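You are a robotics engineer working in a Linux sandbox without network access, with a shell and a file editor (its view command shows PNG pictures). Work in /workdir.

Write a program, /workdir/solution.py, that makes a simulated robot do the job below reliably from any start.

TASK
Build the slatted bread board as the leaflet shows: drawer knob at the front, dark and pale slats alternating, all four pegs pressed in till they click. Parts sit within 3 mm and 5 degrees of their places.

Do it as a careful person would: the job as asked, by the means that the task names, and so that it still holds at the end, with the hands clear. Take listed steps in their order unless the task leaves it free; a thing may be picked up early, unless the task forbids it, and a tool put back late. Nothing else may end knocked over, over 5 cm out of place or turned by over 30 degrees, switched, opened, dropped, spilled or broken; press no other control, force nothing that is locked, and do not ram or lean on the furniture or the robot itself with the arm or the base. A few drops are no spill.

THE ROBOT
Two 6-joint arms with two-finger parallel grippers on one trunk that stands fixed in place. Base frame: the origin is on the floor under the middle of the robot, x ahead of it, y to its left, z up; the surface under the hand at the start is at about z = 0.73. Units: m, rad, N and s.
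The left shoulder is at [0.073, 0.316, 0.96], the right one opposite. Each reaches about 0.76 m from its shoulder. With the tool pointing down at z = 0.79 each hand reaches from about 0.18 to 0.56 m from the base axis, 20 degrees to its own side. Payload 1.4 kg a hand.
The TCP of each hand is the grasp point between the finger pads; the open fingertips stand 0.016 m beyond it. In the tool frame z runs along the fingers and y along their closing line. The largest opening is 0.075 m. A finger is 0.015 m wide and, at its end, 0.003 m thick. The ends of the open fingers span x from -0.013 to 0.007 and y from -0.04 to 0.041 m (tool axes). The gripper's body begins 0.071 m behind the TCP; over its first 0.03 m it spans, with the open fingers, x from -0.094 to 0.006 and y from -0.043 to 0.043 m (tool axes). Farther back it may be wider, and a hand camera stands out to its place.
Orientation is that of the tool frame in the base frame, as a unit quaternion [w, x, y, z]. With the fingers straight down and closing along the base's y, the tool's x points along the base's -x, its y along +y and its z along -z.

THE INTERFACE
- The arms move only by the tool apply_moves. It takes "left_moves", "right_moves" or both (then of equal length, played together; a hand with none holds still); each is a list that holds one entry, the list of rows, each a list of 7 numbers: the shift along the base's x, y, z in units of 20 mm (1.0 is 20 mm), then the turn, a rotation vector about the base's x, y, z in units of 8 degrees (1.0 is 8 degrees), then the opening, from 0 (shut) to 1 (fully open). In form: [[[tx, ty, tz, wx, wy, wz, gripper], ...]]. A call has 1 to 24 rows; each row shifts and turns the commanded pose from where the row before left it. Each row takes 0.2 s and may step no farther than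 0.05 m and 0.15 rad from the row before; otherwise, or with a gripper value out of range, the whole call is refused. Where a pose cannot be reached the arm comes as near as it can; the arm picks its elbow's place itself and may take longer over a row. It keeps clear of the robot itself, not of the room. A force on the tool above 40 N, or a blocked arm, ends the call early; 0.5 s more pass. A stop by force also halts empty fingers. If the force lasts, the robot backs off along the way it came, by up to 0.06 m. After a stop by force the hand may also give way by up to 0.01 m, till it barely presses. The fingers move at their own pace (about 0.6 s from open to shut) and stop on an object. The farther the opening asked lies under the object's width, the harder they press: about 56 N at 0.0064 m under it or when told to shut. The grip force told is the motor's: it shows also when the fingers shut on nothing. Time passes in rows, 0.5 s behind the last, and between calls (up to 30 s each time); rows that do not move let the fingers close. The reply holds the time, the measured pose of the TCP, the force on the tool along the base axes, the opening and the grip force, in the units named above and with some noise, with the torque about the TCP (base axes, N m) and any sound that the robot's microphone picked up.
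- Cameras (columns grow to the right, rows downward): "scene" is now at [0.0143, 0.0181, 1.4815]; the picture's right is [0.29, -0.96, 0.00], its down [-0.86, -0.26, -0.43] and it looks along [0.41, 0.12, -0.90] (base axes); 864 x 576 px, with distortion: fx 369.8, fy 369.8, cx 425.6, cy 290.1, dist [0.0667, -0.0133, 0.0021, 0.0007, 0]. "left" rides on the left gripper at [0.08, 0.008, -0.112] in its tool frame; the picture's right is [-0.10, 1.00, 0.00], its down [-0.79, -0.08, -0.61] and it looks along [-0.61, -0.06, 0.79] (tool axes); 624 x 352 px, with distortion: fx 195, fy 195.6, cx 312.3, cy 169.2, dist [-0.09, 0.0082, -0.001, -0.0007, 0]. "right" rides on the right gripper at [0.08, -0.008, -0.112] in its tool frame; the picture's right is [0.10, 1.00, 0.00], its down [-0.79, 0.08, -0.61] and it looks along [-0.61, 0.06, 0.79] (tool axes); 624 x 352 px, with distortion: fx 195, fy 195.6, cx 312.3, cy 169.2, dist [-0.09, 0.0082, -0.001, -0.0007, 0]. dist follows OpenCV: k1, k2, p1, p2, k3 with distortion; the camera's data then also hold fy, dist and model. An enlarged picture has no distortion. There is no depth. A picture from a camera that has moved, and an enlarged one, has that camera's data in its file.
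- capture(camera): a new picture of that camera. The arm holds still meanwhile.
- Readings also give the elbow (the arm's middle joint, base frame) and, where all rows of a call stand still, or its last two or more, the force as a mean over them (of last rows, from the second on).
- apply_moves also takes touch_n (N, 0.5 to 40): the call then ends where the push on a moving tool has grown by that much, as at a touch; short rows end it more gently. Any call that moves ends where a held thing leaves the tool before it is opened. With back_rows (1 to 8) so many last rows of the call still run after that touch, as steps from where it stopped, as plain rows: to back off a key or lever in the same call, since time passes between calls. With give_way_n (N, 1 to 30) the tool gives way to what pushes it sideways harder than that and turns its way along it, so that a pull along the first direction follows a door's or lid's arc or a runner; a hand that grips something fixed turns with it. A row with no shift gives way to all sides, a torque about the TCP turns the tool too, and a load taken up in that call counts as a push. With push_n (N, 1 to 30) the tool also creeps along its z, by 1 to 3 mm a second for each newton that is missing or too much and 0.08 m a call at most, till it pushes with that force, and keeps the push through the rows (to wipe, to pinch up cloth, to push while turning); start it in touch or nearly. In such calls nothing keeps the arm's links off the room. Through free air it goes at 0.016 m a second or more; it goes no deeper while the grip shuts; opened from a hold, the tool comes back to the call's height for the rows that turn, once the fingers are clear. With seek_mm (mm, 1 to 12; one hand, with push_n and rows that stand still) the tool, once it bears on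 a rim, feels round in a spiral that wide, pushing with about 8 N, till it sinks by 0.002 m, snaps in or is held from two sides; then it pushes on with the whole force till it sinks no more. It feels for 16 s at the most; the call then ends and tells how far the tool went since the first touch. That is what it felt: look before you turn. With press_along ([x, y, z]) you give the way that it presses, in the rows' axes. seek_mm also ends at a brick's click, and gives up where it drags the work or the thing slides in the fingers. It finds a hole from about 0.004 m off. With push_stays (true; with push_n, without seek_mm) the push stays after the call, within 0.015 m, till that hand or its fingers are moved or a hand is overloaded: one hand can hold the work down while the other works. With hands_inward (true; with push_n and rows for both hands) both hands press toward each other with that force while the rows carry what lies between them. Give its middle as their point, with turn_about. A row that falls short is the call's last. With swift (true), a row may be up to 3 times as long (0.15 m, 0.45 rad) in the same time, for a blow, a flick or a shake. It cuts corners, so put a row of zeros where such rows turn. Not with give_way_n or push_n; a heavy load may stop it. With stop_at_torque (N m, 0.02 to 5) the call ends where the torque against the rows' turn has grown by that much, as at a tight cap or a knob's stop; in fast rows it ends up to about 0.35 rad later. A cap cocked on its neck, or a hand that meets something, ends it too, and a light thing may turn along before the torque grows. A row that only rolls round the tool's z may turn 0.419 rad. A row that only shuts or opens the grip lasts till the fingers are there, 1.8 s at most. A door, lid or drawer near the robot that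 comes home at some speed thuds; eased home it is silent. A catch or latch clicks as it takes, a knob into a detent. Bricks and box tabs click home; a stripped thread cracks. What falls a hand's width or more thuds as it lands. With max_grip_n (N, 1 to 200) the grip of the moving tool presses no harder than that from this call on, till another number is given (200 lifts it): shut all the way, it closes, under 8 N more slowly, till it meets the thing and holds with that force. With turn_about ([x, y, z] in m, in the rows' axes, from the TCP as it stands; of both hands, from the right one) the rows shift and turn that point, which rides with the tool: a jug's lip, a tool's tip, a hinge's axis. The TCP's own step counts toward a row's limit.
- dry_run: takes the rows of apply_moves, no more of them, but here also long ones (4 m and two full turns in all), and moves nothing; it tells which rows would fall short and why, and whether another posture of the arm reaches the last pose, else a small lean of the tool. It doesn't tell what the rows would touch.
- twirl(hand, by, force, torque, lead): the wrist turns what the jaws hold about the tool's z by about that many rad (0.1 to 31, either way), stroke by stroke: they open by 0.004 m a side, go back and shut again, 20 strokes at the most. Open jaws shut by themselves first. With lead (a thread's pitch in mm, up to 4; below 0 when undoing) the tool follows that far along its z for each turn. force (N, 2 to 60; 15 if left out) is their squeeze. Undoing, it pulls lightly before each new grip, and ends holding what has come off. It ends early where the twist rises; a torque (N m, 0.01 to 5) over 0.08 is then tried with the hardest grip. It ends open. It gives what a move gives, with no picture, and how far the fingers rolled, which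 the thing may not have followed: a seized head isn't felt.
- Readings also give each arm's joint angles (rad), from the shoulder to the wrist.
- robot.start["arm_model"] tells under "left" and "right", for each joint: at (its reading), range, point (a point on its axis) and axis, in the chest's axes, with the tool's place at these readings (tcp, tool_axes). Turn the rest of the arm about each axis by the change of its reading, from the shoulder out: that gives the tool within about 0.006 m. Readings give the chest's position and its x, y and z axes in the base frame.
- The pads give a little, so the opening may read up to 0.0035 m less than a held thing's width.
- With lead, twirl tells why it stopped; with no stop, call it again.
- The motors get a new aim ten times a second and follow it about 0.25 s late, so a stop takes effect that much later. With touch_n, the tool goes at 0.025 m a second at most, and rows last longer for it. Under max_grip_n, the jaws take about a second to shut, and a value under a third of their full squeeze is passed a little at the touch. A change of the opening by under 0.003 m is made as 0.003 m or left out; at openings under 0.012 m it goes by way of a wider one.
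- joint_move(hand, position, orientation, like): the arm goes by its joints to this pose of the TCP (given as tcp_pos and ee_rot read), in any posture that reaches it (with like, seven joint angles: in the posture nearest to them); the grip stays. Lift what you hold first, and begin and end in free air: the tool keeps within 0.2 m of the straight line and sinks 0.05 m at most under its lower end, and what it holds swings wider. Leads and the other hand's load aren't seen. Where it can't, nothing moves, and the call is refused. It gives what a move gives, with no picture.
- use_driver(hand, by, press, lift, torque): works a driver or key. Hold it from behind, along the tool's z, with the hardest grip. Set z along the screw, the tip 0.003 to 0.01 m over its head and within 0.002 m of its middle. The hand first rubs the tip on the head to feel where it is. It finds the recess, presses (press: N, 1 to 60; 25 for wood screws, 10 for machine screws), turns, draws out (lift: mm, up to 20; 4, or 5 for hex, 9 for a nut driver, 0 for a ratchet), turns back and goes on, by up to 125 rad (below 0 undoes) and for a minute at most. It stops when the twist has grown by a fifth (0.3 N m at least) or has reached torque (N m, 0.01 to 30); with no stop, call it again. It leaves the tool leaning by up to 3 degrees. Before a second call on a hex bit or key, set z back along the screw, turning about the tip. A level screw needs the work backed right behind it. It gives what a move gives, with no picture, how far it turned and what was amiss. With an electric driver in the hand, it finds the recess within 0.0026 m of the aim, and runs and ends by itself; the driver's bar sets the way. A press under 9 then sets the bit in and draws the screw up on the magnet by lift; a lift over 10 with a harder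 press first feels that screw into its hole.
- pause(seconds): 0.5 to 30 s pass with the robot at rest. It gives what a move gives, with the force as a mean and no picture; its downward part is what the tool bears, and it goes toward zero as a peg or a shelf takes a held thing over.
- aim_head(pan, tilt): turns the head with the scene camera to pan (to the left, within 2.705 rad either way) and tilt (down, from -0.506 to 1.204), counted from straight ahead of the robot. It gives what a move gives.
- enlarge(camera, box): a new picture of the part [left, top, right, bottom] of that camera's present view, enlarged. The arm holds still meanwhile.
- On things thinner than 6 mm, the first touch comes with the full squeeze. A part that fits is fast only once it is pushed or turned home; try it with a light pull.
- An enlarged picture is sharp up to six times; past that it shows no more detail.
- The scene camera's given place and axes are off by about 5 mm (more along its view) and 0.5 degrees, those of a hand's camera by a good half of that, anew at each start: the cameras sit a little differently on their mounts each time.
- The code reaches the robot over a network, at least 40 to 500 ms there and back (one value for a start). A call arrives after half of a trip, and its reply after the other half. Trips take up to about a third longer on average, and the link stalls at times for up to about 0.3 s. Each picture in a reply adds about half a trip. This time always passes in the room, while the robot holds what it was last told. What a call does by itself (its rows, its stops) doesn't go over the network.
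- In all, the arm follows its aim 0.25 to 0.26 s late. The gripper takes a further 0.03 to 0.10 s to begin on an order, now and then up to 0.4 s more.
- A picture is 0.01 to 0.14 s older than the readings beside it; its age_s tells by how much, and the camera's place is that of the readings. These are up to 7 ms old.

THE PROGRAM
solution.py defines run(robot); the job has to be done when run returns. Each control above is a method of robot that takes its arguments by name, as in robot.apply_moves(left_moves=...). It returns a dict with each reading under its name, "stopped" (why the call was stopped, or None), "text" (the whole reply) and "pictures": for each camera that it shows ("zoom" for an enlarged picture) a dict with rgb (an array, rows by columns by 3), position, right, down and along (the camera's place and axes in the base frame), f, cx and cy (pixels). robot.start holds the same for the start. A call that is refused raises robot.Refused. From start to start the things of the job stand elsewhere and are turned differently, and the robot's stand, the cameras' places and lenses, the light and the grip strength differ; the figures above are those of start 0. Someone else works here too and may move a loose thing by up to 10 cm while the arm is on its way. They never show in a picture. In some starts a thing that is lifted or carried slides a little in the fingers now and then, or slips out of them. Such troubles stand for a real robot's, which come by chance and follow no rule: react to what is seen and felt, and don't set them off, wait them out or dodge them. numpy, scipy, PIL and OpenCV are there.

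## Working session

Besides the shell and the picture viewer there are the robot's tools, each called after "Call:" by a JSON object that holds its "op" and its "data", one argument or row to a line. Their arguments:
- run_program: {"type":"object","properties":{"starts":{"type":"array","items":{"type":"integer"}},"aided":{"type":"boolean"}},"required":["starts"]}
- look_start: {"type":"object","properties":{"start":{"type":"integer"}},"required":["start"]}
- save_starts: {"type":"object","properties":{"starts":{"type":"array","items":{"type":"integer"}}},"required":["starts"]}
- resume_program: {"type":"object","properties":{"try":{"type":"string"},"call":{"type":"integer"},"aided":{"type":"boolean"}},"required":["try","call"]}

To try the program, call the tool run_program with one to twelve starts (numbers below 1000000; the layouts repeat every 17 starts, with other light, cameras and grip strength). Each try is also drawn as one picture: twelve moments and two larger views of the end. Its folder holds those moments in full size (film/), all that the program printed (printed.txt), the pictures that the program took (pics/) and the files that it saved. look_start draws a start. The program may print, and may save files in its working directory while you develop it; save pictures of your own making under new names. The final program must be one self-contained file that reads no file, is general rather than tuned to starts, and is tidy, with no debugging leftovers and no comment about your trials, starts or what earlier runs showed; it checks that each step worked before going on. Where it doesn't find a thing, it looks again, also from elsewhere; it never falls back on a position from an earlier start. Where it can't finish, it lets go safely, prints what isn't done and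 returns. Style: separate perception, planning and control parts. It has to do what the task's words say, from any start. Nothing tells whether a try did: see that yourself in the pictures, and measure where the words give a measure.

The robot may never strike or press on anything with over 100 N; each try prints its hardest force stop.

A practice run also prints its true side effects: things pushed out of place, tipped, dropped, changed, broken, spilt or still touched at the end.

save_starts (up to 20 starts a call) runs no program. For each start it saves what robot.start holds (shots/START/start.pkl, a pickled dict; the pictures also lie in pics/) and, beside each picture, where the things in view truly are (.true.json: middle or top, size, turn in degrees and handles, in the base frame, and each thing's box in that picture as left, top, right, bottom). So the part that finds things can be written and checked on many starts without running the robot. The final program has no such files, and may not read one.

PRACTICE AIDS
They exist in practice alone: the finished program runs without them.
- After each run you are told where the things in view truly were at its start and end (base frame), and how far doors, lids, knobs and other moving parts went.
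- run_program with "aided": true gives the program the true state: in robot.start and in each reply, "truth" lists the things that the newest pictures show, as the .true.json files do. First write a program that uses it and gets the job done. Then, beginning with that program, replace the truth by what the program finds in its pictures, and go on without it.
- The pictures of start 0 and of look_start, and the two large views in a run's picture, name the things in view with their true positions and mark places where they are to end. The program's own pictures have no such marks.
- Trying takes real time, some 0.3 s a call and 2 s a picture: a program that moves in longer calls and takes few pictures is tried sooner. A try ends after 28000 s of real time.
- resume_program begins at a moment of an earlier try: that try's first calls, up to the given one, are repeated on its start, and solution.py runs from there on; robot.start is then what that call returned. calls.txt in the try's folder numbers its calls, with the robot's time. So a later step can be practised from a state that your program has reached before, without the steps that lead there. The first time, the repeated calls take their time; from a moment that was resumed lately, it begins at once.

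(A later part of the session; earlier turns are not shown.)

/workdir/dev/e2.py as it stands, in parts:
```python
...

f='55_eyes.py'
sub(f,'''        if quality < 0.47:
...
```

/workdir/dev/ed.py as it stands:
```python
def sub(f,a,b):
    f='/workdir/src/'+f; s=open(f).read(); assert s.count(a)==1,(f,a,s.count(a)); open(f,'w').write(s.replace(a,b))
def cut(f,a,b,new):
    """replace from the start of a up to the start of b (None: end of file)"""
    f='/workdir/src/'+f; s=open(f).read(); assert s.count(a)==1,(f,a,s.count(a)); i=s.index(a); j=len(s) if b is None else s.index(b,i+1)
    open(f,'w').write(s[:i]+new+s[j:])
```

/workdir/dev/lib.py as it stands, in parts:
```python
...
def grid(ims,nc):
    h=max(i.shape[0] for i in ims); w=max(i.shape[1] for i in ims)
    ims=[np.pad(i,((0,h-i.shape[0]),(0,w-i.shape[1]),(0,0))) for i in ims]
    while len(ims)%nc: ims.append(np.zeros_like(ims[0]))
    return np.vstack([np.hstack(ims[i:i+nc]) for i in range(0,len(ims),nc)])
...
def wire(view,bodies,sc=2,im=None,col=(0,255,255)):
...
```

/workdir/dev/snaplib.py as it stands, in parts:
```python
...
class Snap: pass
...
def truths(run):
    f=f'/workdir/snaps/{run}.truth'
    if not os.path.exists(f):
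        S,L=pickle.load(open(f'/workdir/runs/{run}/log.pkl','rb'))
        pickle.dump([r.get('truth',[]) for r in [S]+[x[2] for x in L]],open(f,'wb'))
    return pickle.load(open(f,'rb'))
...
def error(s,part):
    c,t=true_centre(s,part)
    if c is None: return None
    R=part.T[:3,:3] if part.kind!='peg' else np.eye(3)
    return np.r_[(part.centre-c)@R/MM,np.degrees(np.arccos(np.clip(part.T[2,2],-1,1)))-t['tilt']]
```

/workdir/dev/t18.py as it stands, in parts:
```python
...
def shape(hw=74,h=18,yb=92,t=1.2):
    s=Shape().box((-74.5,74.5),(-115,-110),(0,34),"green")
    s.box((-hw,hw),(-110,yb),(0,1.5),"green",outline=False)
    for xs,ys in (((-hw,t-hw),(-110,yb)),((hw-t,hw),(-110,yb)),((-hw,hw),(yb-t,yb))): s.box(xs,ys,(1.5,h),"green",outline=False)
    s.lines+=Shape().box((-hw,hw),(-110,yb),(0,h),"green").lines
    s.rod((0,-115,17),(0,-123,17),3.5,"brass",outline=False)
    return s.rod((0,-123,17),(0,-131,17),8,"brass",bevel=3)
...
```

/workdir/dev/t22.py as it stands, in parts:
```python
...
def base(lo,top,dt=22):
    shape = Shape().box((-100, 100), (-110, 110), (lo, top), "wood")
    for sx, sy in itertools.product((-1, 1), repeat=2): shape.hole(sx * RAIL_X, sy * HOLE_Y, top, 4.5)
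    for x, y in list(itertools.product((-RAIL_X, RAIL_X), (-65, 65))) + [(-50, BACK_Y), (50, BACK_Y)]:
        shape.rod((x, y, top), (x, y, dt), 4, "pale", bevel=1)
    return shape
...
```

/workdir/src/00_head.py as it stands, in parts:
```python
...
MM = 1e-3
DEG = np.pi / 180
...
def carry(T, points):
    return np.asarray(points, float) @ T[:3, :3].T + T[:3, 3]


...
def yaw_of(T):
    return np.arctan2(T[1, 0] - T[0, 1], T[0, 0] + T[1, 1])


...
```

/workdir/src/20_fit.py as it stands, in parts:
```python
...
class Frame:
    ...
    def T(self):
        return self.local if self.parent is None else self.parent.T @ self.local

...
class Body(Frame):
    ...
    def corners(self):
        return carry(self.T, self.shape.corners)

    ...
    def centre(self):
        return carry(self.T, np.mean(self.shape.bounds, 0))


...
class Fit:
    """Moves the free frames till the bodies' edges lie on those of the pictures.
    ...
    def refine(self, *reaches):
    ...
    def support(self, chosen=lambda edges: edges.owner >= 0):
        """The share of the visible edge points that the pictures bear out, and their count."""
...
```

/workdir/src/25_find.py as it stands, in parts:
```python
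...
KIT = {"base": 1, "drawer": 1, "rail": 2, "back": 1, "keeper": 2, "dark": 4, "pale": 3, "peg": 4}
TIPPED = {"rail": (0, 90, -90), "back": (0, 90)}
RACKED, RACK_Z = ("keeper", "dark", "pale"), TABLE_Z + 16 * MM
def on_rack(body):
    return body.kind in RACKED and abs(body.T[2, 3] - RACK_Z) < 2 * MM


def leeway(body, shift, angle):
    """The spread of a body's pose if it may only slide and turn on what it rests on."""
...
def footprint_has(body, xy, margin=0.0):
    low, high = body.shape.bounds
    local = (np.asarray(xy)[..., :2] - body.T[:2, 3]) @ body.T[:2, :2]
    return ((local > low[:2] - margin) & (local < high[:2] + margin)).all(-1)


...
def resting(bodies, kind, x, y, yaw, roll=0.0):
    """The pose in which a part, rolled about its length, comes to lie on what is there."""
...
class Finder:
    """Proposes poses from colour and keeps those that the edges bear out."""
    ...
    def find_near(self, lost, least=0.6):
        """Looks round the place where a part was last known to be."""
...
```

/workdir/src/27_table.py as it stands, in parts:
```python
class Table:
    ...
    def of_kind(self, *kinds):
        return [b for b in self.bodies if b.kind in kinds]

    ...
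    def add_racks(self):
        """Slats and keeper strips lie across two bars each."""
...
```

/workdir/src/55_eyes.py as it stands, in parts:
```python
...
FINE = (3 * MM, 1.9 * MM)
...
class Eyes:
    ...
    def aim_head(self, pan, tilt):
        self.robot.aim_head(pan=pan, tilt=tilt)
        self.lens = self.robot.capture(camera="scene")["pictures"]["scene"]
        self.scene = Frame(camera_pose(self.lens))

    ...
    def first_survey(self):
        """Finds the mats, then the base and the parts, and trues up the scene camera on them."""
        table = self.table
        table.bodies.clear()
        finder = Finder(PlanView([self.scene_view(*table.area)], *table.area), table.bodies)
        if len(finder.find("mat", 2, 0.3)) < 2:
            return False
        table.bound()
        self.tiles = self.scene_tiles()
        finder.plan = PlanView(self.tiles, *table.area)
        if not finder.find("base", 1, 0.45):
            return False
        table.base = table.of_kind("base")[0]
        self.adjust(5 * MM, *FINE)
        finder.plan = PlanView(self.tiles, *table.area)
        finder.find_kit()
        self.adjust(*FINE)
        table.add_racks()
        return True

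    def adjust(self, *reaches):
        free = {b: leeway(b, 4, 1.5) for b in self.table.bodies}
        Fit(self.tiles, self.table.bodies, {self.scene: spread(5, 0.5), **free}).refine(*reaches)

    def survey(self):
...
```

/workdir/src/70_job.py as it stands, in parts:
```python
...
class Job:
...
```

View /workdir/tmp/a.png

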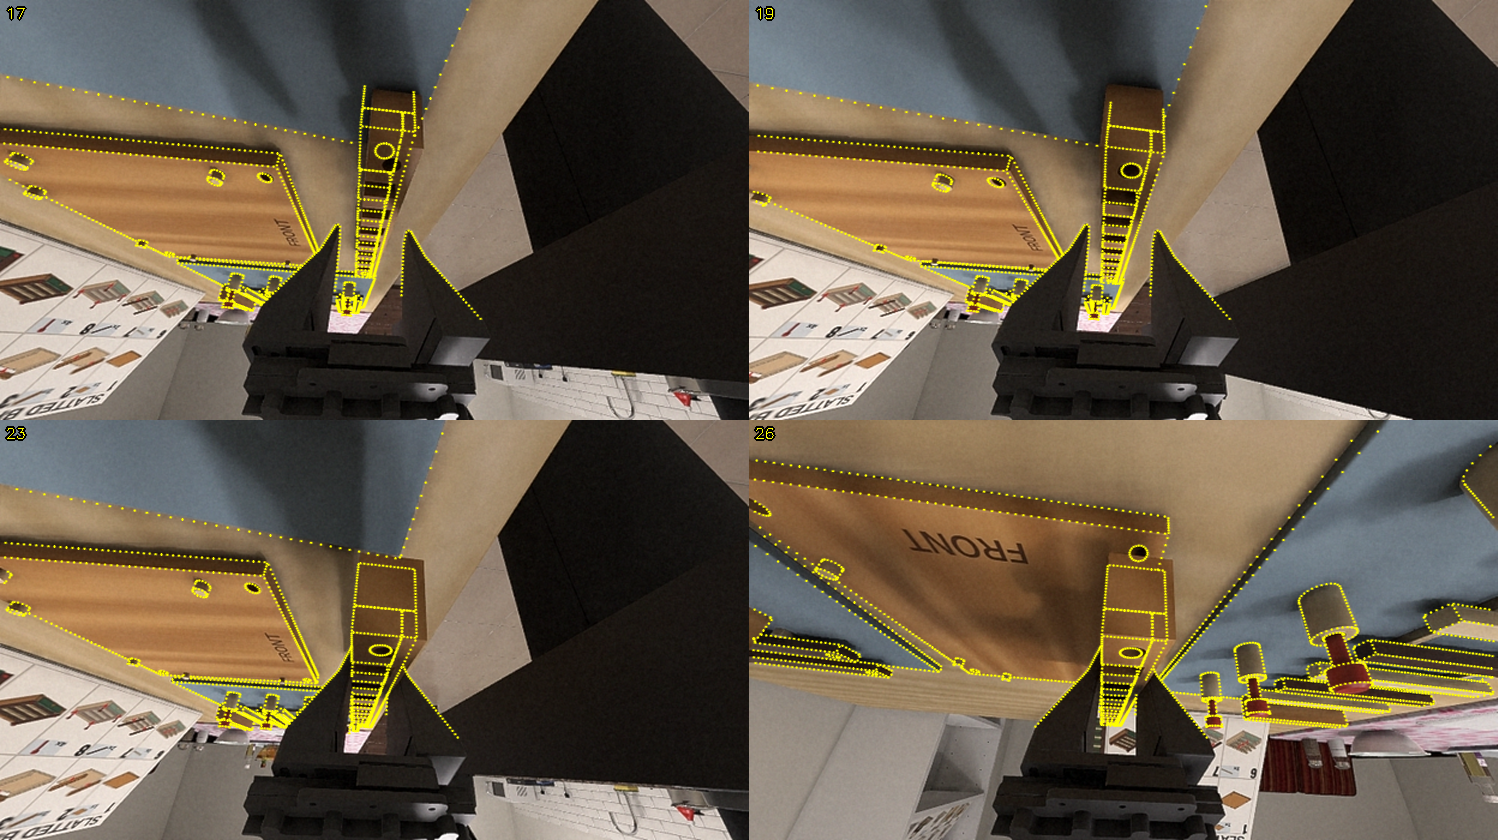

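```bash
cd /workdir; sed -n 100,314p src/25_find.py
```

```text
def lying_peg(x, y, z, yaw):
    """The pose of a peg that lies on its head's rim and its tip, given its middle."""
    return (flat_pose(x, y, z + 6.3 * MM, yaw) @ turn(x=-85.3 * DEG)
            @ pose((0, 0, -PEG_LENGTH / 2 * MM)))


Figure = namedtuple("Figure", "colour inside middle height yaws quarters")
ANY_YAW = range(0, 180, 3)
FIGURES = {
    "mat": Figure("mat", rectangle(165, 160), 0, MAT_HEIGHT, range(-30, 31, 3), (0,)),
    "base": Figure("wood", rectangle(100, 110), 0, BASE_TOP, ANY_YAW, (0, 1, 2, 3)),
    "drawer": Figure("green", rectangle(74, 103), -11, 16, ANY_YAW, (0, 2)),
    "rail": Figure("wood", rectangle(12, 110), 0, 28, ANY_YAW, (0, 2)),
    "back": Figure("wood", rectangle(8, 75), 0, 26, ANY_YAW, (0,)),
    "keeper": Figure("dark", rectangle(12, 110), 0, 7, ANY_YAW, (0,)),
    "dark": Figure("dark", rectangle(6, 94), 0, 9, ANY_YAW, (0,)),
    "pale": Figure("pale", rectangle(6, 94), 0, 12, ANY_YAW, (0,)),
    "full holder": Figure("red", disc(9), 0, 54, (0,), (0,)),
    "holder": Figure("pale", disc(10), 0, 28, (0,), (0,)),
    "peg": Figure("red", peg_figure, 0, 6, range(0, 360, 10), (0, 2)),
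}
KIT = {"base": 1, "drawer": 1, "rail": 2, "back": 1, "keeper": 2, "dark": 4, "pale": 3, "peg": 4}
TIPPED = {"rail": (0, 90, -90), "back": (0, 90)}
RACKED, RACK_Z = ("keeper", "dark", "pale"), TABLE_Z + 16 * MM


def on_rack(body):
    return body.kind in RACKED and abs(body.T[2, 3] - RACK_Z) < 2 * MM


def leeway(body, shift, angle):
    """The spread of a body's pose if it may only slide and turn on what it rests on."""
    if body.kind == "peg" and abs(body.T[2, 2]) < 0.5:
        return spread((shift, 0.2, shift), (0.3, 3 * angle, 0.01))
    if body.kind in ROUND:
        angle = 0.01
    upward = np.abs(body.T[2, :3]) > 0.7
    return spread(np.where(upward, 0.05, shift), np.where(upward, angle, 0.02))


def footprint_has(body, xy, margin=0.0):
    low, high = body.shape.bounds
    local = (np.asarray(xy)[..., :2] - body.T[:2, 3]) @ body.T[:2, :2]
    return ((local > low[:2] - margin) & (local < high[:2] + margin)).all(-1)


def ground_z(bodies, xy):
    """The height of the table, mat or base at a place."""
    tops = [b.corners[:8, 2].max() for b in bodies
            if b.kind in ("mat", "base") and footprint_has(b, xy)]
    return max(tops + [TABLE_Z])


def heights(bodies, xy):
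    """The height of the highest thing at each of some places."""
    above = np.r_[xy.mean(0), TABLE_Z + 50]
    rays = np.c_[xy, np.full(len(xy), TABLE_Z)] - above
    return above[2] + cast(above, rays, bodies)[0] * rays[:, 2]


def resting(bodies, kind, x, y, yaw, roll=0.0):
    """The pose in which a part, rolled about its length, comes to lie on what is there."""
    corners = carry(turn(y=roll), SHAPES[kind].corners)
    low, high = corners.min(0), corners.max(0)
    across, along = np.meshgrid(np.linspace(-0.45, 0.45, 3) * (high - low)[0],
                                np.linspace(-0.49, 0.49, 61) * (high - low)[1])
    xy = np.c_[across.ravel(), along.ravel()] @ rotation(UP * yaw)[:2, :2].T + (x, y)
    under = heights(bodies, xy).reshape(along.shape).max(1)
    slopes = np.linspace(-0.4, 0.4, 161)
    levels = (under - slopes[:, None] * along[:, 0]).max(1)
    k = np.argmin(levels + 1e-3 * np.abs(slopes))
    return (flat_pose(x, y, levels[k], yaw) @ turn(x=np.arctan(slopes[k]))
            @ pose((-(low[0] + high[0]) / 2, -(low[1] + high[1]) / 2, -low[2])) @ turn(y=roll))


class Finder:
    """Proposes poses from colour and keeps those that the edges bear out."""

    def __init__(self, plan, bodies, racks=(), decoys=()):
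        self.plan, self.bodies, self.racks, self.decoys = plan, bodies, list(racks), list(decoys)

    def find(self, kind, count, least=0.55):
        """Adds up to count more bodies of a kind; gives the new ones."""
        if count <= 0:
            return []
        figure = FIGURES[kind]
        explained = [b for b in self.bodies if b.kind not in ("mat", "robot")
                     and (b.kind != "base" or figure.colour == "wood")]
        explained += self.decoys + self.racks * (figure.colour == "pale")
        plane = TABLE_Z + (figure.height + (0 if kind in ("mat", "base") else MAT_HEIGHT)) * MM
        picture = self.plan.map(figure.colour, plane, explained)
        size = int(np.linalg.norm(np.ptp(SHAPES[kind].corners, axis=0)) / MM / 4) * 2 + 14
        yaws, found = np.array(figure.yaws) * DEG, []
        for x, y, yaw in self.plan.matches(picture, figure.inside, size, yaws, 2 * count + 3):
            found += self.try_poses(kind, self.guesses(kind, plane, x, y, yaw), least)
            if len(found) == count:
                break
        return found

    def find_near(self, lost, least=0.6):
        """Looks round the place where a part was last known to be."""
        kind, (x, y, _), yaw = lost.kind, lost.centre, yaw_of(lost.T)
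        if kind == "peg":
            return []
        under = self.bodies + self.racks
        for step in (0, 1):
            poses = []
            for across, along, swing in itertools.product(range(-step, step + 1), repeat=3):
                xy = (x, y) + rotation(UP * yaw)[:2, :2] @ (across * 16 * MM, along * 16 * MM)
                poses += [resting(under, kind, *xy, yaw + swing * 8 * DEG, roll * DEG)
                          for roll in TIPPED.get(kind, (0,))]
            found = self.try_poses(kind, poses + [lost.T], least + 0.12 * (1 - step))
            if found:
                return found
        return []

    def try_poses(self, kind, poses, least):
        """Adds a body at the pose that is borne out best, if that is good enough."""
        trials = [Body(kind, T) for T in poses]
        if not trials:
            return []
        shares = [self.settle(body) for body in trials]
        best = np.argmax([s + 0.1 * on_rack(b) for s, b in zip(shares, trials)])
        body, share = trials[best], shares[best]
        if 0.3 < share < 0.8 and kind in KIT and kind != "base":
            share = self.try_tilted(body, share)
        if share < least or self.clashes(body, self.decoys):
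            return []
        self.bodies.append(body)
        return [body]

    def on_base(self, xy):
        return any(b.kind == "base" and footprint_has(b, xy, 10 * MM) for b in self.bodies)

    def guesses(self, kind, plane, x, y, yaw):
        figure, eye = FIGURES[kind], self.plan.eye
        levels = [TABLE_Z if kind in ("mat", "base") else ground_z(self.bodies, (x, y))]
        if kind in RACKED and abs(levels[0] - TABLE_Z - MAT_HEIGHT * MM) < MM:
            levels.append(RACK_Z)
        if kind == "peg":
            levels += [TABLE_Z + z * MM for z in (RAIL_TOP, KEEPER_TOP) if self.on_base((x, y))]
        elif kind in ROUND and self.on_base((x, y)):
            return
        for z, quarter in itertools.product(levels, figure.quarters):
            xy = eye[:2] + ((x, y) - eye[:2]) * (z + figure.height * MM - eye[2]) / (plane - eye[2])
            heading = yaw + quarter * np.pi / 2
            yield (lying_peg(*xy, z, heading) if kind == "peg"
                   else flat_pose(*xy, z, heading) @ pose((0, -figure.middle * MM, 0)))
        if self.racks and kind in KIT and kind not in ("base", "peg"):
            for quarter, roll in itertools.product(figure.quarters, TIPPED.get(kind, (0,))):
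                xy = x, y
                for _ in range(3):
                    T = resting(self.bodies + self.racks, kind, *xy, yaw + quarter * np.pi / 2, roll * DEG)
                    z = T[2, 3] + figure.height * MM
                    xy = eye[:2] + ((x, y) - eye[:2]) * (z - eye[2]) / (plane - eye[2])
                yield T

    def fit(self, body, freedom):
        return Fit(self.plan.views, self.bodies + [body], {body: freedom}, [body])

    def settle(self, body):
        """Fits a body from a rough pose; gives the share of its edges that is borne out."""
        fit = self.fit(body, leeway(body, 5, 2)).search(14 * MM, 600)
        share, count = fit.refine(5 * MM, 3 * MM, 1.9 * MM).support()
        return share if count > 15 else 0.0

    def try_tilted(self, body, share):
        """A part may rest with one end on something."""
        fit = self.fit(body, spread(4, (2.5, 2.5, 0.01) if body.kind == "peg" else (2.5, 1.5, 2)))
        tilted = fit.refine(6 * MM, 4 * MM, 3 * MM, 1.9 * MM).support()[0]
        if tilted < share + 0.12:
            fit.undo()
            return share
        return tilted

    def clashes(self, body, more=()):
        """Whether a body's axis runs inside another one, so that it is a double."""
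        low, high = body.shape.bounds
        along = np.eye(3)[np.argmax(high - low)] * (high - low).max()
        axis = carry(body.T, (low + high) / 2 + np.linspace(-0.4, 0.4, 9)[:, None] * along)
        for other in [*self.bodies, *self.racks, *more]:
            if other.kind not in ("mat", "base", "robot", "drawer") or other.kind == body.kind:
                local = carry(inverse(other.T), axis)[:, None]
                blocks = other.shape.blocks if other.kind == "rack" else np.array([other.shape.bounds])
                if ((local > blocks[:, 0]) & (local < blocks[:, 1])).all(2).any(1).sum() > 4:
                    return True
        return False

    def lacks(self, kind):
        """How many of a kind are still to be found; each peg has a holder."""
        return KIT.get(kind, KIT["peg"]) - sum(b.kind == kind for b in self.bodies)

    def restore(self, body):
        if not self.clashes(body):
            self.bodies.append(body)

    def find_kit(self):
        """Looks for every part that isn't known."""
        for kind in list(KIT)[1:-1]:
            self.find(kind, self.lacks(kind))
        if self.lacks("peg"):
            self.bodies[:] = [b for b in self.bodies if b.kind != "holder" or self.has_peg(b)]
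            for full in self.find("full holder", self.lacks("peg"), 0.6):
                self.bodies.remove(full)
                self.bodies += [Body("holder", full.T), Body("peg", full.T)]
            self.find("holder", self.lacks("holder"))
            self.find("peg", self.lacks("peg"))

    def has_peg(self, holder):
        return any(b.kind == "peg" and np.linalg.norm(b.T[:3, 3] - holder.T[:3, 3]) < 5 * MM
                   for b in self.bodies)
```

```bash
cd /workdir/dev; cat ed.py; cat > _e.py <<'E'
from ed import *
sub('25_find.py','''        if self.racks and kind in KIT and kind not in ("base", "peg"):
            for quarter, roll in itertools.product(figure.quarters, TIPPED.get(kind, (0,))):
''','''        if kind in TIPPED or kind == "drawer" or (kind in RACKED and self.racks):
            for quarter, roll in itertools.product(figure.quarters, TIPPED.get(kind, (0,)) if self.racks else (0,)):
''')
sub('25_find.py','''        return share if count > 15 else 0.0

''','''        return share if count > 15 and not self.sunken(body) else 0.0

    def sunken(self, body):
        """Whether a part would reach into a mat or the base."""
        points = body.probes
        return body.kind in KIT and body.kind != "base" and any(
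            (footprint_has(b, points, -4 * MM) & (points[:, 2] < b.corners[:8, 2].max() - 4 * MM)).any()
            for b in self.bodies if b.kind in ("mat", "base"))

''')
E
python3 _e.py; cat > t55.py <<'E'
# first survey against the truth, on logged runs
from snaplib import *
class Replay:
    Refused=KeyError
    def __init__(s,run):
        f=f'/workdir/snaps/{run}.head'
        if not os.path.exists(f):
            S,L=pickle.load(open(f'/workdir/runs/{run}/log.pkl','rb')); pickle.dump((S,L[:12]),open(f,'wb'))
        s.start,s.L=pickle.load(open(f,'rb')); s.k=0
    def __getattr__(s,name):
        def call(**kw):
            while s.L[s.k][0]!=name: s.k+=1
            s.k+=1; return s.L[s.k-1][2]
        return call
if __name__=='__main__':
  for run in sys.argv[1:]:
    r=Replay(run); job=Job(r); t0=time.time(); job.eyes.aim_head(0,0); ok=job.eyes.first_survey()
    s=Snap(); s.run,s.table=run,job.table; out=[]; T=truths(run)
    for b in job.table.bodies:
        if b.kind in KIT and b.kind!='base':
            es=[]
            for s.k in range(0,r.k+1):
                e=error(s,b)
                if e is not None: es.append(e)
            e=min(es,key=lambda e:np.linalg.norm(e[:3]),default=None)
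            if e is not None and np.linalg.norm(e[:3])<25 and (np.abs(e[:2]).max()>4 or abs(e[2])>2.2 or (abs(e[3])>1.2 and b.kind!='peg') or abs(b.T[2,1])>0.01 and b.kind!='peg'): out.append((b.kind,e.round(1).tolist()))
    print(run,{k:n-len(job.table.of_kind(k)) for k,n in KIT.items() if n!=len(job.table.of_kind(k))},len(job.table.of_kind('holder')),out,'%.0f'%(time.time()-t0),flush=True)
E
ls ../runs | grep -E '^(008|010|011)_' | xargs -P2 -n4 python3 t55.py
```

```text
def sub(f,a,b):
    f='/workdir/src/'+f; s=open(f).read(); assert s.count(a)==1,(f,a,s.count(a)); open(f,'w').write(s.replace(a,b))
def cut(f,a,b,new):
    """replace from the start of a up to the start of b (None: end of file)"""
    f='/workdir/src/'+f; s=open(f).read(); assert s.count(a)==1,(f,a,s.count(a)); i=s.index(a); j=len(s) if b is None else s.index(b,i+1)
    open(f,'w').write(s[:i]+new+s[j:])
011_start25 {} 4 [('rail', [-0.8, 0.7, -0.1, 0.3])] 15
011_start19 {'peg': 1} 4 [] 19
011_start27 {'peg': 2} 4 [] 17
011_start21 {} 4 [('rail', [-0.4, 1.7, 0.1, 0.1]), ('pale', [-3.3, 3.3, 1.0, -5.0])] 17
011_start29 {'peg': 2} 4 [] 19
011_start22 {'peg': 1} 4 [] 20
011_start30 {} 4 [] 15
011_start23 {'peg': 1} 4 [('rail', [0.4, 0.2, -0.1, -0.4])] 15
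011_start31 {} 4 [] 9
011_start33 {'peg': 4} 4 [] 11Traceback (most recent call last):
  File "/workdir/dev/t55.py", line 23, in <module>
    e=error(s,b)
  File "/workdir/dev/snaplib.py", line 52, in error
    c,t=true_centre(s,part)
        ~~~~~~~~~~~^^^^^^^^
  File "/workdir/dev/snaplib.py", line 46, in true_centre
    yaw=yaw_of(b); dy=(B['yaw']*DEG-yaw+np.pi/2)%np.pi-np.pi/2
                       ~^^^^^^^
TypeError: 'NoneType' object is not subscriptable
Traceback (most recent call last):
  File "/workdir/dev/t55.py", line 23, in <module>
    e=error(s,b)
  File "/workdir/dev/snaplib.py", line 52, in error
    c,t=true_centre(s,part)
        ~~~~~~~~~~~^^^^^^^^
  File "/workdir/dev/snaplib.py", line 46, in true_centre
    yaw=yaw_of(b); dy=(B['yaw']*DEG-yaw+np.pi/2)%np.pi-np.pi/2
                       ~^^^^^^^
TypeError: 'NoneType' object is not subscriptable
Traceback (most recent call last):
  File "/workdir/dev/t55.py", line 23, in <module>
    e=error(s,b)
  File "/workdir/dev/snaplib.py", line 52, in error
    c,t=true_centre(s,part)
        ~~~~~~~~~~~^^^^^^^^
  File "/workdir/dev/snaplib.py", line 46, in true_centre
    yaw=yaw_of(b); dy=(B['yaw']*DEG-yaw+np.pi/2)%np.pi-np.pi/2
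                       ~^^^^^^^
TypeError: 'NoneType' object is not subscriptable
Traceback (most recent call last):
  File "/workdir/dev/t55.py", line 23, in <module>
    e=error(s,b)
  File "/workdir/dev/snaplib.py", line 52, in error
    c,t=true_centre(s,part)
        ~~~~~~~~~~~^^^^^^^^
  File "/workdir/dev/snaplib.py", line 46, in true_centre
    yaw=yaw_of(b); dy=(B['yaw']*DEG-yaw+np.pi/2)%np.pi-np.pi/2
                       ~^^^^^^^
TypeError: 'NoneType' object is not subscriptable
```

```bash
cd /workdir/dev; cat > _e.py <<'E'
from ed import *
sub('25_find.py','''        return body.kind in KIT and body.kind != "base" and any(''','''        return body.kind in KIT and body.kind not in ("base", "peg") and any(''')
E
python3 _e.py; cat > t56.py <<'E'
from t55 import *
r=Replay(sys.argv[1]); job=Job(r); job.eyes.aim_head(0,0); ok=job.eyes.first_survey(); t=job.table
for b in t.of_kind(*RACKED): say(b.kind,b.centre/MM,yaw_of(b.T)/DEG,b.T[2,:2]/DEG,on_rack(b),Fit(job.eyes.tiles,t.bodies,{b:leeway(b,1,1)},[b]).refine(*FINE).support())
for x in truths(sys.argv[1])[0]:
    if 'slat' in x['name']: print(x['name'],x['centre'],x['yaw'],x['tilt'])
cv2.imwrite('../tmp/a.png',grid([wire(v,t.bodies+t.racks,0.8) for v in job.eyes.tiles[2:]],2))
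E
python3 t56.py 011_start21
```

```text
   keeper [ 547.74 -119.9   750.51] 178.2 [ 0. -0.] True [  0.95 268.  ]
   keeper [ 597.62 -121.34  750.51] -1.76 [-0.  0.] True [  0.84 256.  ]
   dark [438.62 519.81 752.  ] -0.49 [ 0. -0.] True [  0.96 212.  ]
   dark [356.49 520.44 752.  ] -0.51 [ 0. -0.] True [  0.95 209.  ]
   dark [315.31 520.69 752.  ] -0.49 [ 0. -0.] True [  0.95 212.  ]
   dark [520.72 518.9  752.  ] -0.55 [ 0. -0.] True [  0.95 214.  ]
   pale [485.21 563.27 752.  ] 172.68 [-0. -0.] True [  0.89 187.  ]
   pale [397.5  519.74 752.  ] -0.5 [0. 0.] True [  0.94 209.  ]
   pale [561.83 518.51 752.  ] -0.54 [ 0. -0.] True [  0.96 216.  ]
dark slat [0.308, 0.52, 0.752] -90.0 0
pale slat [0.478, 0.569, 0.751] -95.0 5
dark slat [0.349, 0.52, 0.752] -90.0 0
pale slat [0.39, 0.52, 0.752] -90.0 0
dark slat [0.431, 0.52, 0.752] -90.0 0
pale slat [0.554, 0.52, 0.752] -90.0 0
dark slat [0.513, 0.52, 0.752] -90.0 0
```

View /workdir/tmp/a.png

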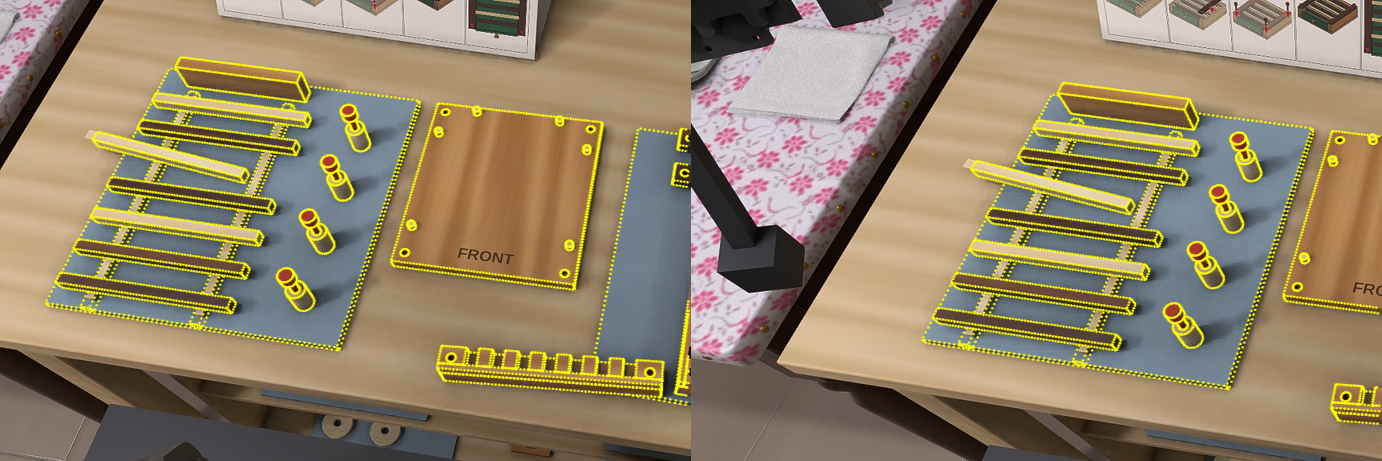

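```bash
cd /workdir/dev; cat > _e.py <<'E'
from ed import *
cut('25_find.py','''        return share if count > 15 and not self.sunken''','''    def try_tilted''','''        return share if count > 15 else 0.0

    def unsound(self, body):
        """Whether a part would hover over, or reach into, what is under it."""
        if body.kind not in KIT or body.kind in ("base", "peg") or (on_rack(body) and not self.racks):
            return False
        T, under = body.T, [b for b in self.bodies + self.racks if b is not body]
        lying = resting(under, body.kind, *body.centre[:2], np.arctan2(-T[0, 1], T[1, 1]),
                        np.arctan2(-T[2, 0], T[2, 2]))
        return np.abs(body.corners - carry(lying, body.shape.corners))[:, 2].max() > 4 * MM

''')
sub('25_find.py','''        best = np.argmax([s + 0.1 * on_rack(b) for s, b in zip(shares, trials)])''','''        best = np.argmax([s + 0.1 * on_rack(b) - 0.25 * (s > 0.3 and self.unsound(b))
                          for s, b in zip(shares, trials)])''')
sub('55_eyes.py','''        table.add_racks()
        return True
''','''        table.add_racks()
        finder.racks = table.racks
        for body in filter(finder.unsound, table.of_kind(*RACKED)):
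            table.bodies.remove(body)
            finder.find_near(body)
        return True
''')
E
python3 _e.py; ls ../runs | grep -E '^(011)_' | xargs -P2 -n3 python3 t55.py
```

```text
011_start21 {} 4 [('rail', [-0.4, 1.7, 0.1, 0.1]), ('pale', [-3.7, -1.5, 0.3, -0.7])] 11
011_start17 {} 4 [] 12
011_start22 {} 4 [] 12
011_start18 {} 4 [('rail', [2.0, 3.4, 7.2, 2.2])] 12
011_start19 {} 4 [] 13
011_start23 {} 4 [('rail', [0.4, 0.2, -0.1, -0.4])] 16
011_start30 {} 4 [] 12
011_start25 {} 4 [('rail', [-0.8, 0.7, -0.1, 0.3])] 13
011_start31 {} 4 [] 14
011_start27 {} 4 [] 16
011_start33 {} 4 [] 13
011_start29 {} 4 [] 11
```

```bash
cd /workdir/dev; cat > _e.py <<'E'
from ed import *
cut('25_find.py','''        lying = resting(under, body.kind''','''    def try_tilted''','''        poses = (resting(under, body.kind, *body.centre[:2] + aside, np.arctan2(-T[0, 1], T[1, 1]),
                         np.arctan2(-T[2, 0], T[2, 2]))
                 for aside in np.array([(0, 0), (4, 4), (4, -4), (-4, 4), (-4, -4)]) * MM)
        return all(np.abs(body.corners - carry(P, body.shape.corners))[:, 2].max() > 4 * MM for P in poses)

''')
E
python3 _e.py; python3 t55.py 011_start18; sed -i 's/tiles\[2:\]/tiles[1:3]/; s/of_kind(\*RACKED)/of_kind("rail")/; s/.slat. in x/"notched" in x/' t56.py; python3 t56.py 011_start18
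```

```text
011_start18 {} 4 [('rail', [2.0, 3.4, 7.2, 2.2])] 8
   rail [ 363.87 -152.96  755.02] -91.31 [-0.  0.] False [  0.99 360.  ]
   rail [261.47  75.49 754.36] 161.75 [1.19 1.84] False [  0.87 467.  ]
notched rail [0.262, 0.076, 0.747] 162.0 0
notched rail [0.361, -0.154, 0.755] -92.0 0
```

View /workdir/tmp/a.png

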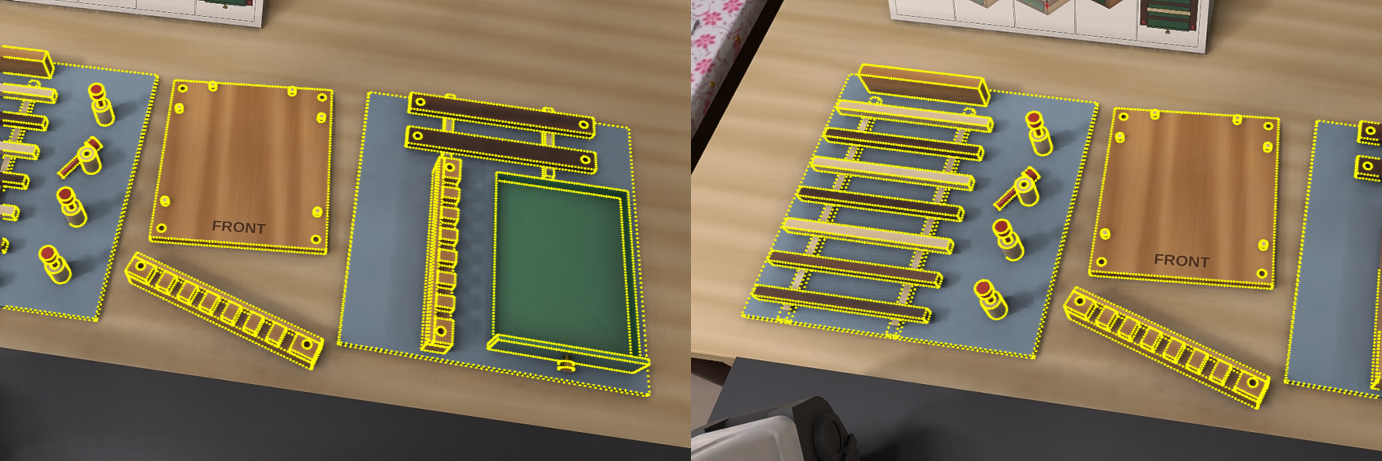

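```bash
cd /workdir/dev; cat > t57.py <<'E'
from t55 import *
f=Finder.settle
def settle(s,b):
    c=b.centre; r=f(s,b)
    if b.kind=='rail': say(c/MM,'->',b.centre/MM,yaw_of(b.T)/DEG,b.T[2,:2]/DEG,r,s.unsound(b))
    return r
Finder.settle=settle
g=Finder.try_tilted
def tt(s,b,sh):
    r=g(s,b,sh); say('tilt',b.kind,sh,r); return r
Finder.try_tilted=tt
r=Replay(sys.argv[1]); job=Job(r); job.eyes.aim_head(0,0); ok=job.eyes.first_survey()
E
python3 t57.py 011_start18; sed -n 60,88p ../src/25_find.py
```

```text
   [ 362.91 -151.69  755.01] -> [ 363.93 -152.71  755.02] 88.7 [ 0. -0.] 0.78 False
   [ 362.91 -151.69  755.01] -> [ 363.92 -152.81  755.02] -91.32 [-0.  0.] 0.99 False
   [ 362.91 -151.69  755.01] -> [ 363.93 -152.71  755.02] 88.7 [ 0. -0.] 0.78 False
   [ 362.91 -151.69  755.01] -> [ 363.92 -152.81  755.02] -91.32 [-0.  0.] 0.99 False
   [261.57  77.08 747.01] -> [263.8   76.67 747.01] 162.28 [ 0. -0.] 0.75 False
   [261.57  77.08 747.01] -> [263.59  76.73 747.01] -17.79 [0. 0.] 0.58 False
   [261.57  77.08 747.01] -> [263.8   76.67 747.01] 162.28 [ 0. -0.] 0.75 False
   [261.57  77.08 747.01] -> [263.59  76.73 747.01] -17.79 [0. 0.] 0.58 False
   tilt rail 0.75 0.87
                cv2.fillConvexPoly(mask, cv2.convexHull(cells.copy()), 1)
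        free = cv2.dilate(mask, np.ones((3, 3))) == 0
        return (likeness(colour, self.hue(z) - self.mat_hue) * free).astype(np.float32)

    def matches(self, picture, inside, size, yaws, count):
        """The best places (x, y, yaw) of a figure; inside(x, y, margin) draws it in mm."""
        steps = np.arange(-size, size + 1, self.CELL / MM)
        x, y = np.meshgrid(steps, steps, indexing="ij")
        best, best_yaw = np.full(picture.shape, -1.0), np.zeros(picture.shape)
        for yaw in yaws:
            u, v = x * np.cos(yaw) + y * np.sin(yaw), y * np.cos(yaw) - x * np.sin(yaw)
            core, rim = inside(u, v, 0), inside(u, v, 9) & ~inside(u, v, 2)
            kernel = (core / core.sum() - 0.8 * rim / rim.sum()).astype(np.float32)
            score = cv2.filter2D(picture, -1, kernel, borderType=cv2.BORDER_CONSTANT)
            best_yaw[score > best] = yaw
            best = np.maximum(best, score)
        found = []
        for _ in range(count):
            cell = np.unravel_index(best.argmax(), best.shape)
            if best[cell] < 0.15:
                break
            middle, yaw = self.xy[cell], best_yaw[cell]
            found.append((*middle, yaw))
            dx, dy = np.moveaxis((self.xy - middle) / MM, -1, 0)
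            best[inside(dx * np.cos(yaw) + dy * np.sin(yaw),
                        dy * np.cos(yaw) - dx * np.sin(yaw), 3)] = -1
        return found
```

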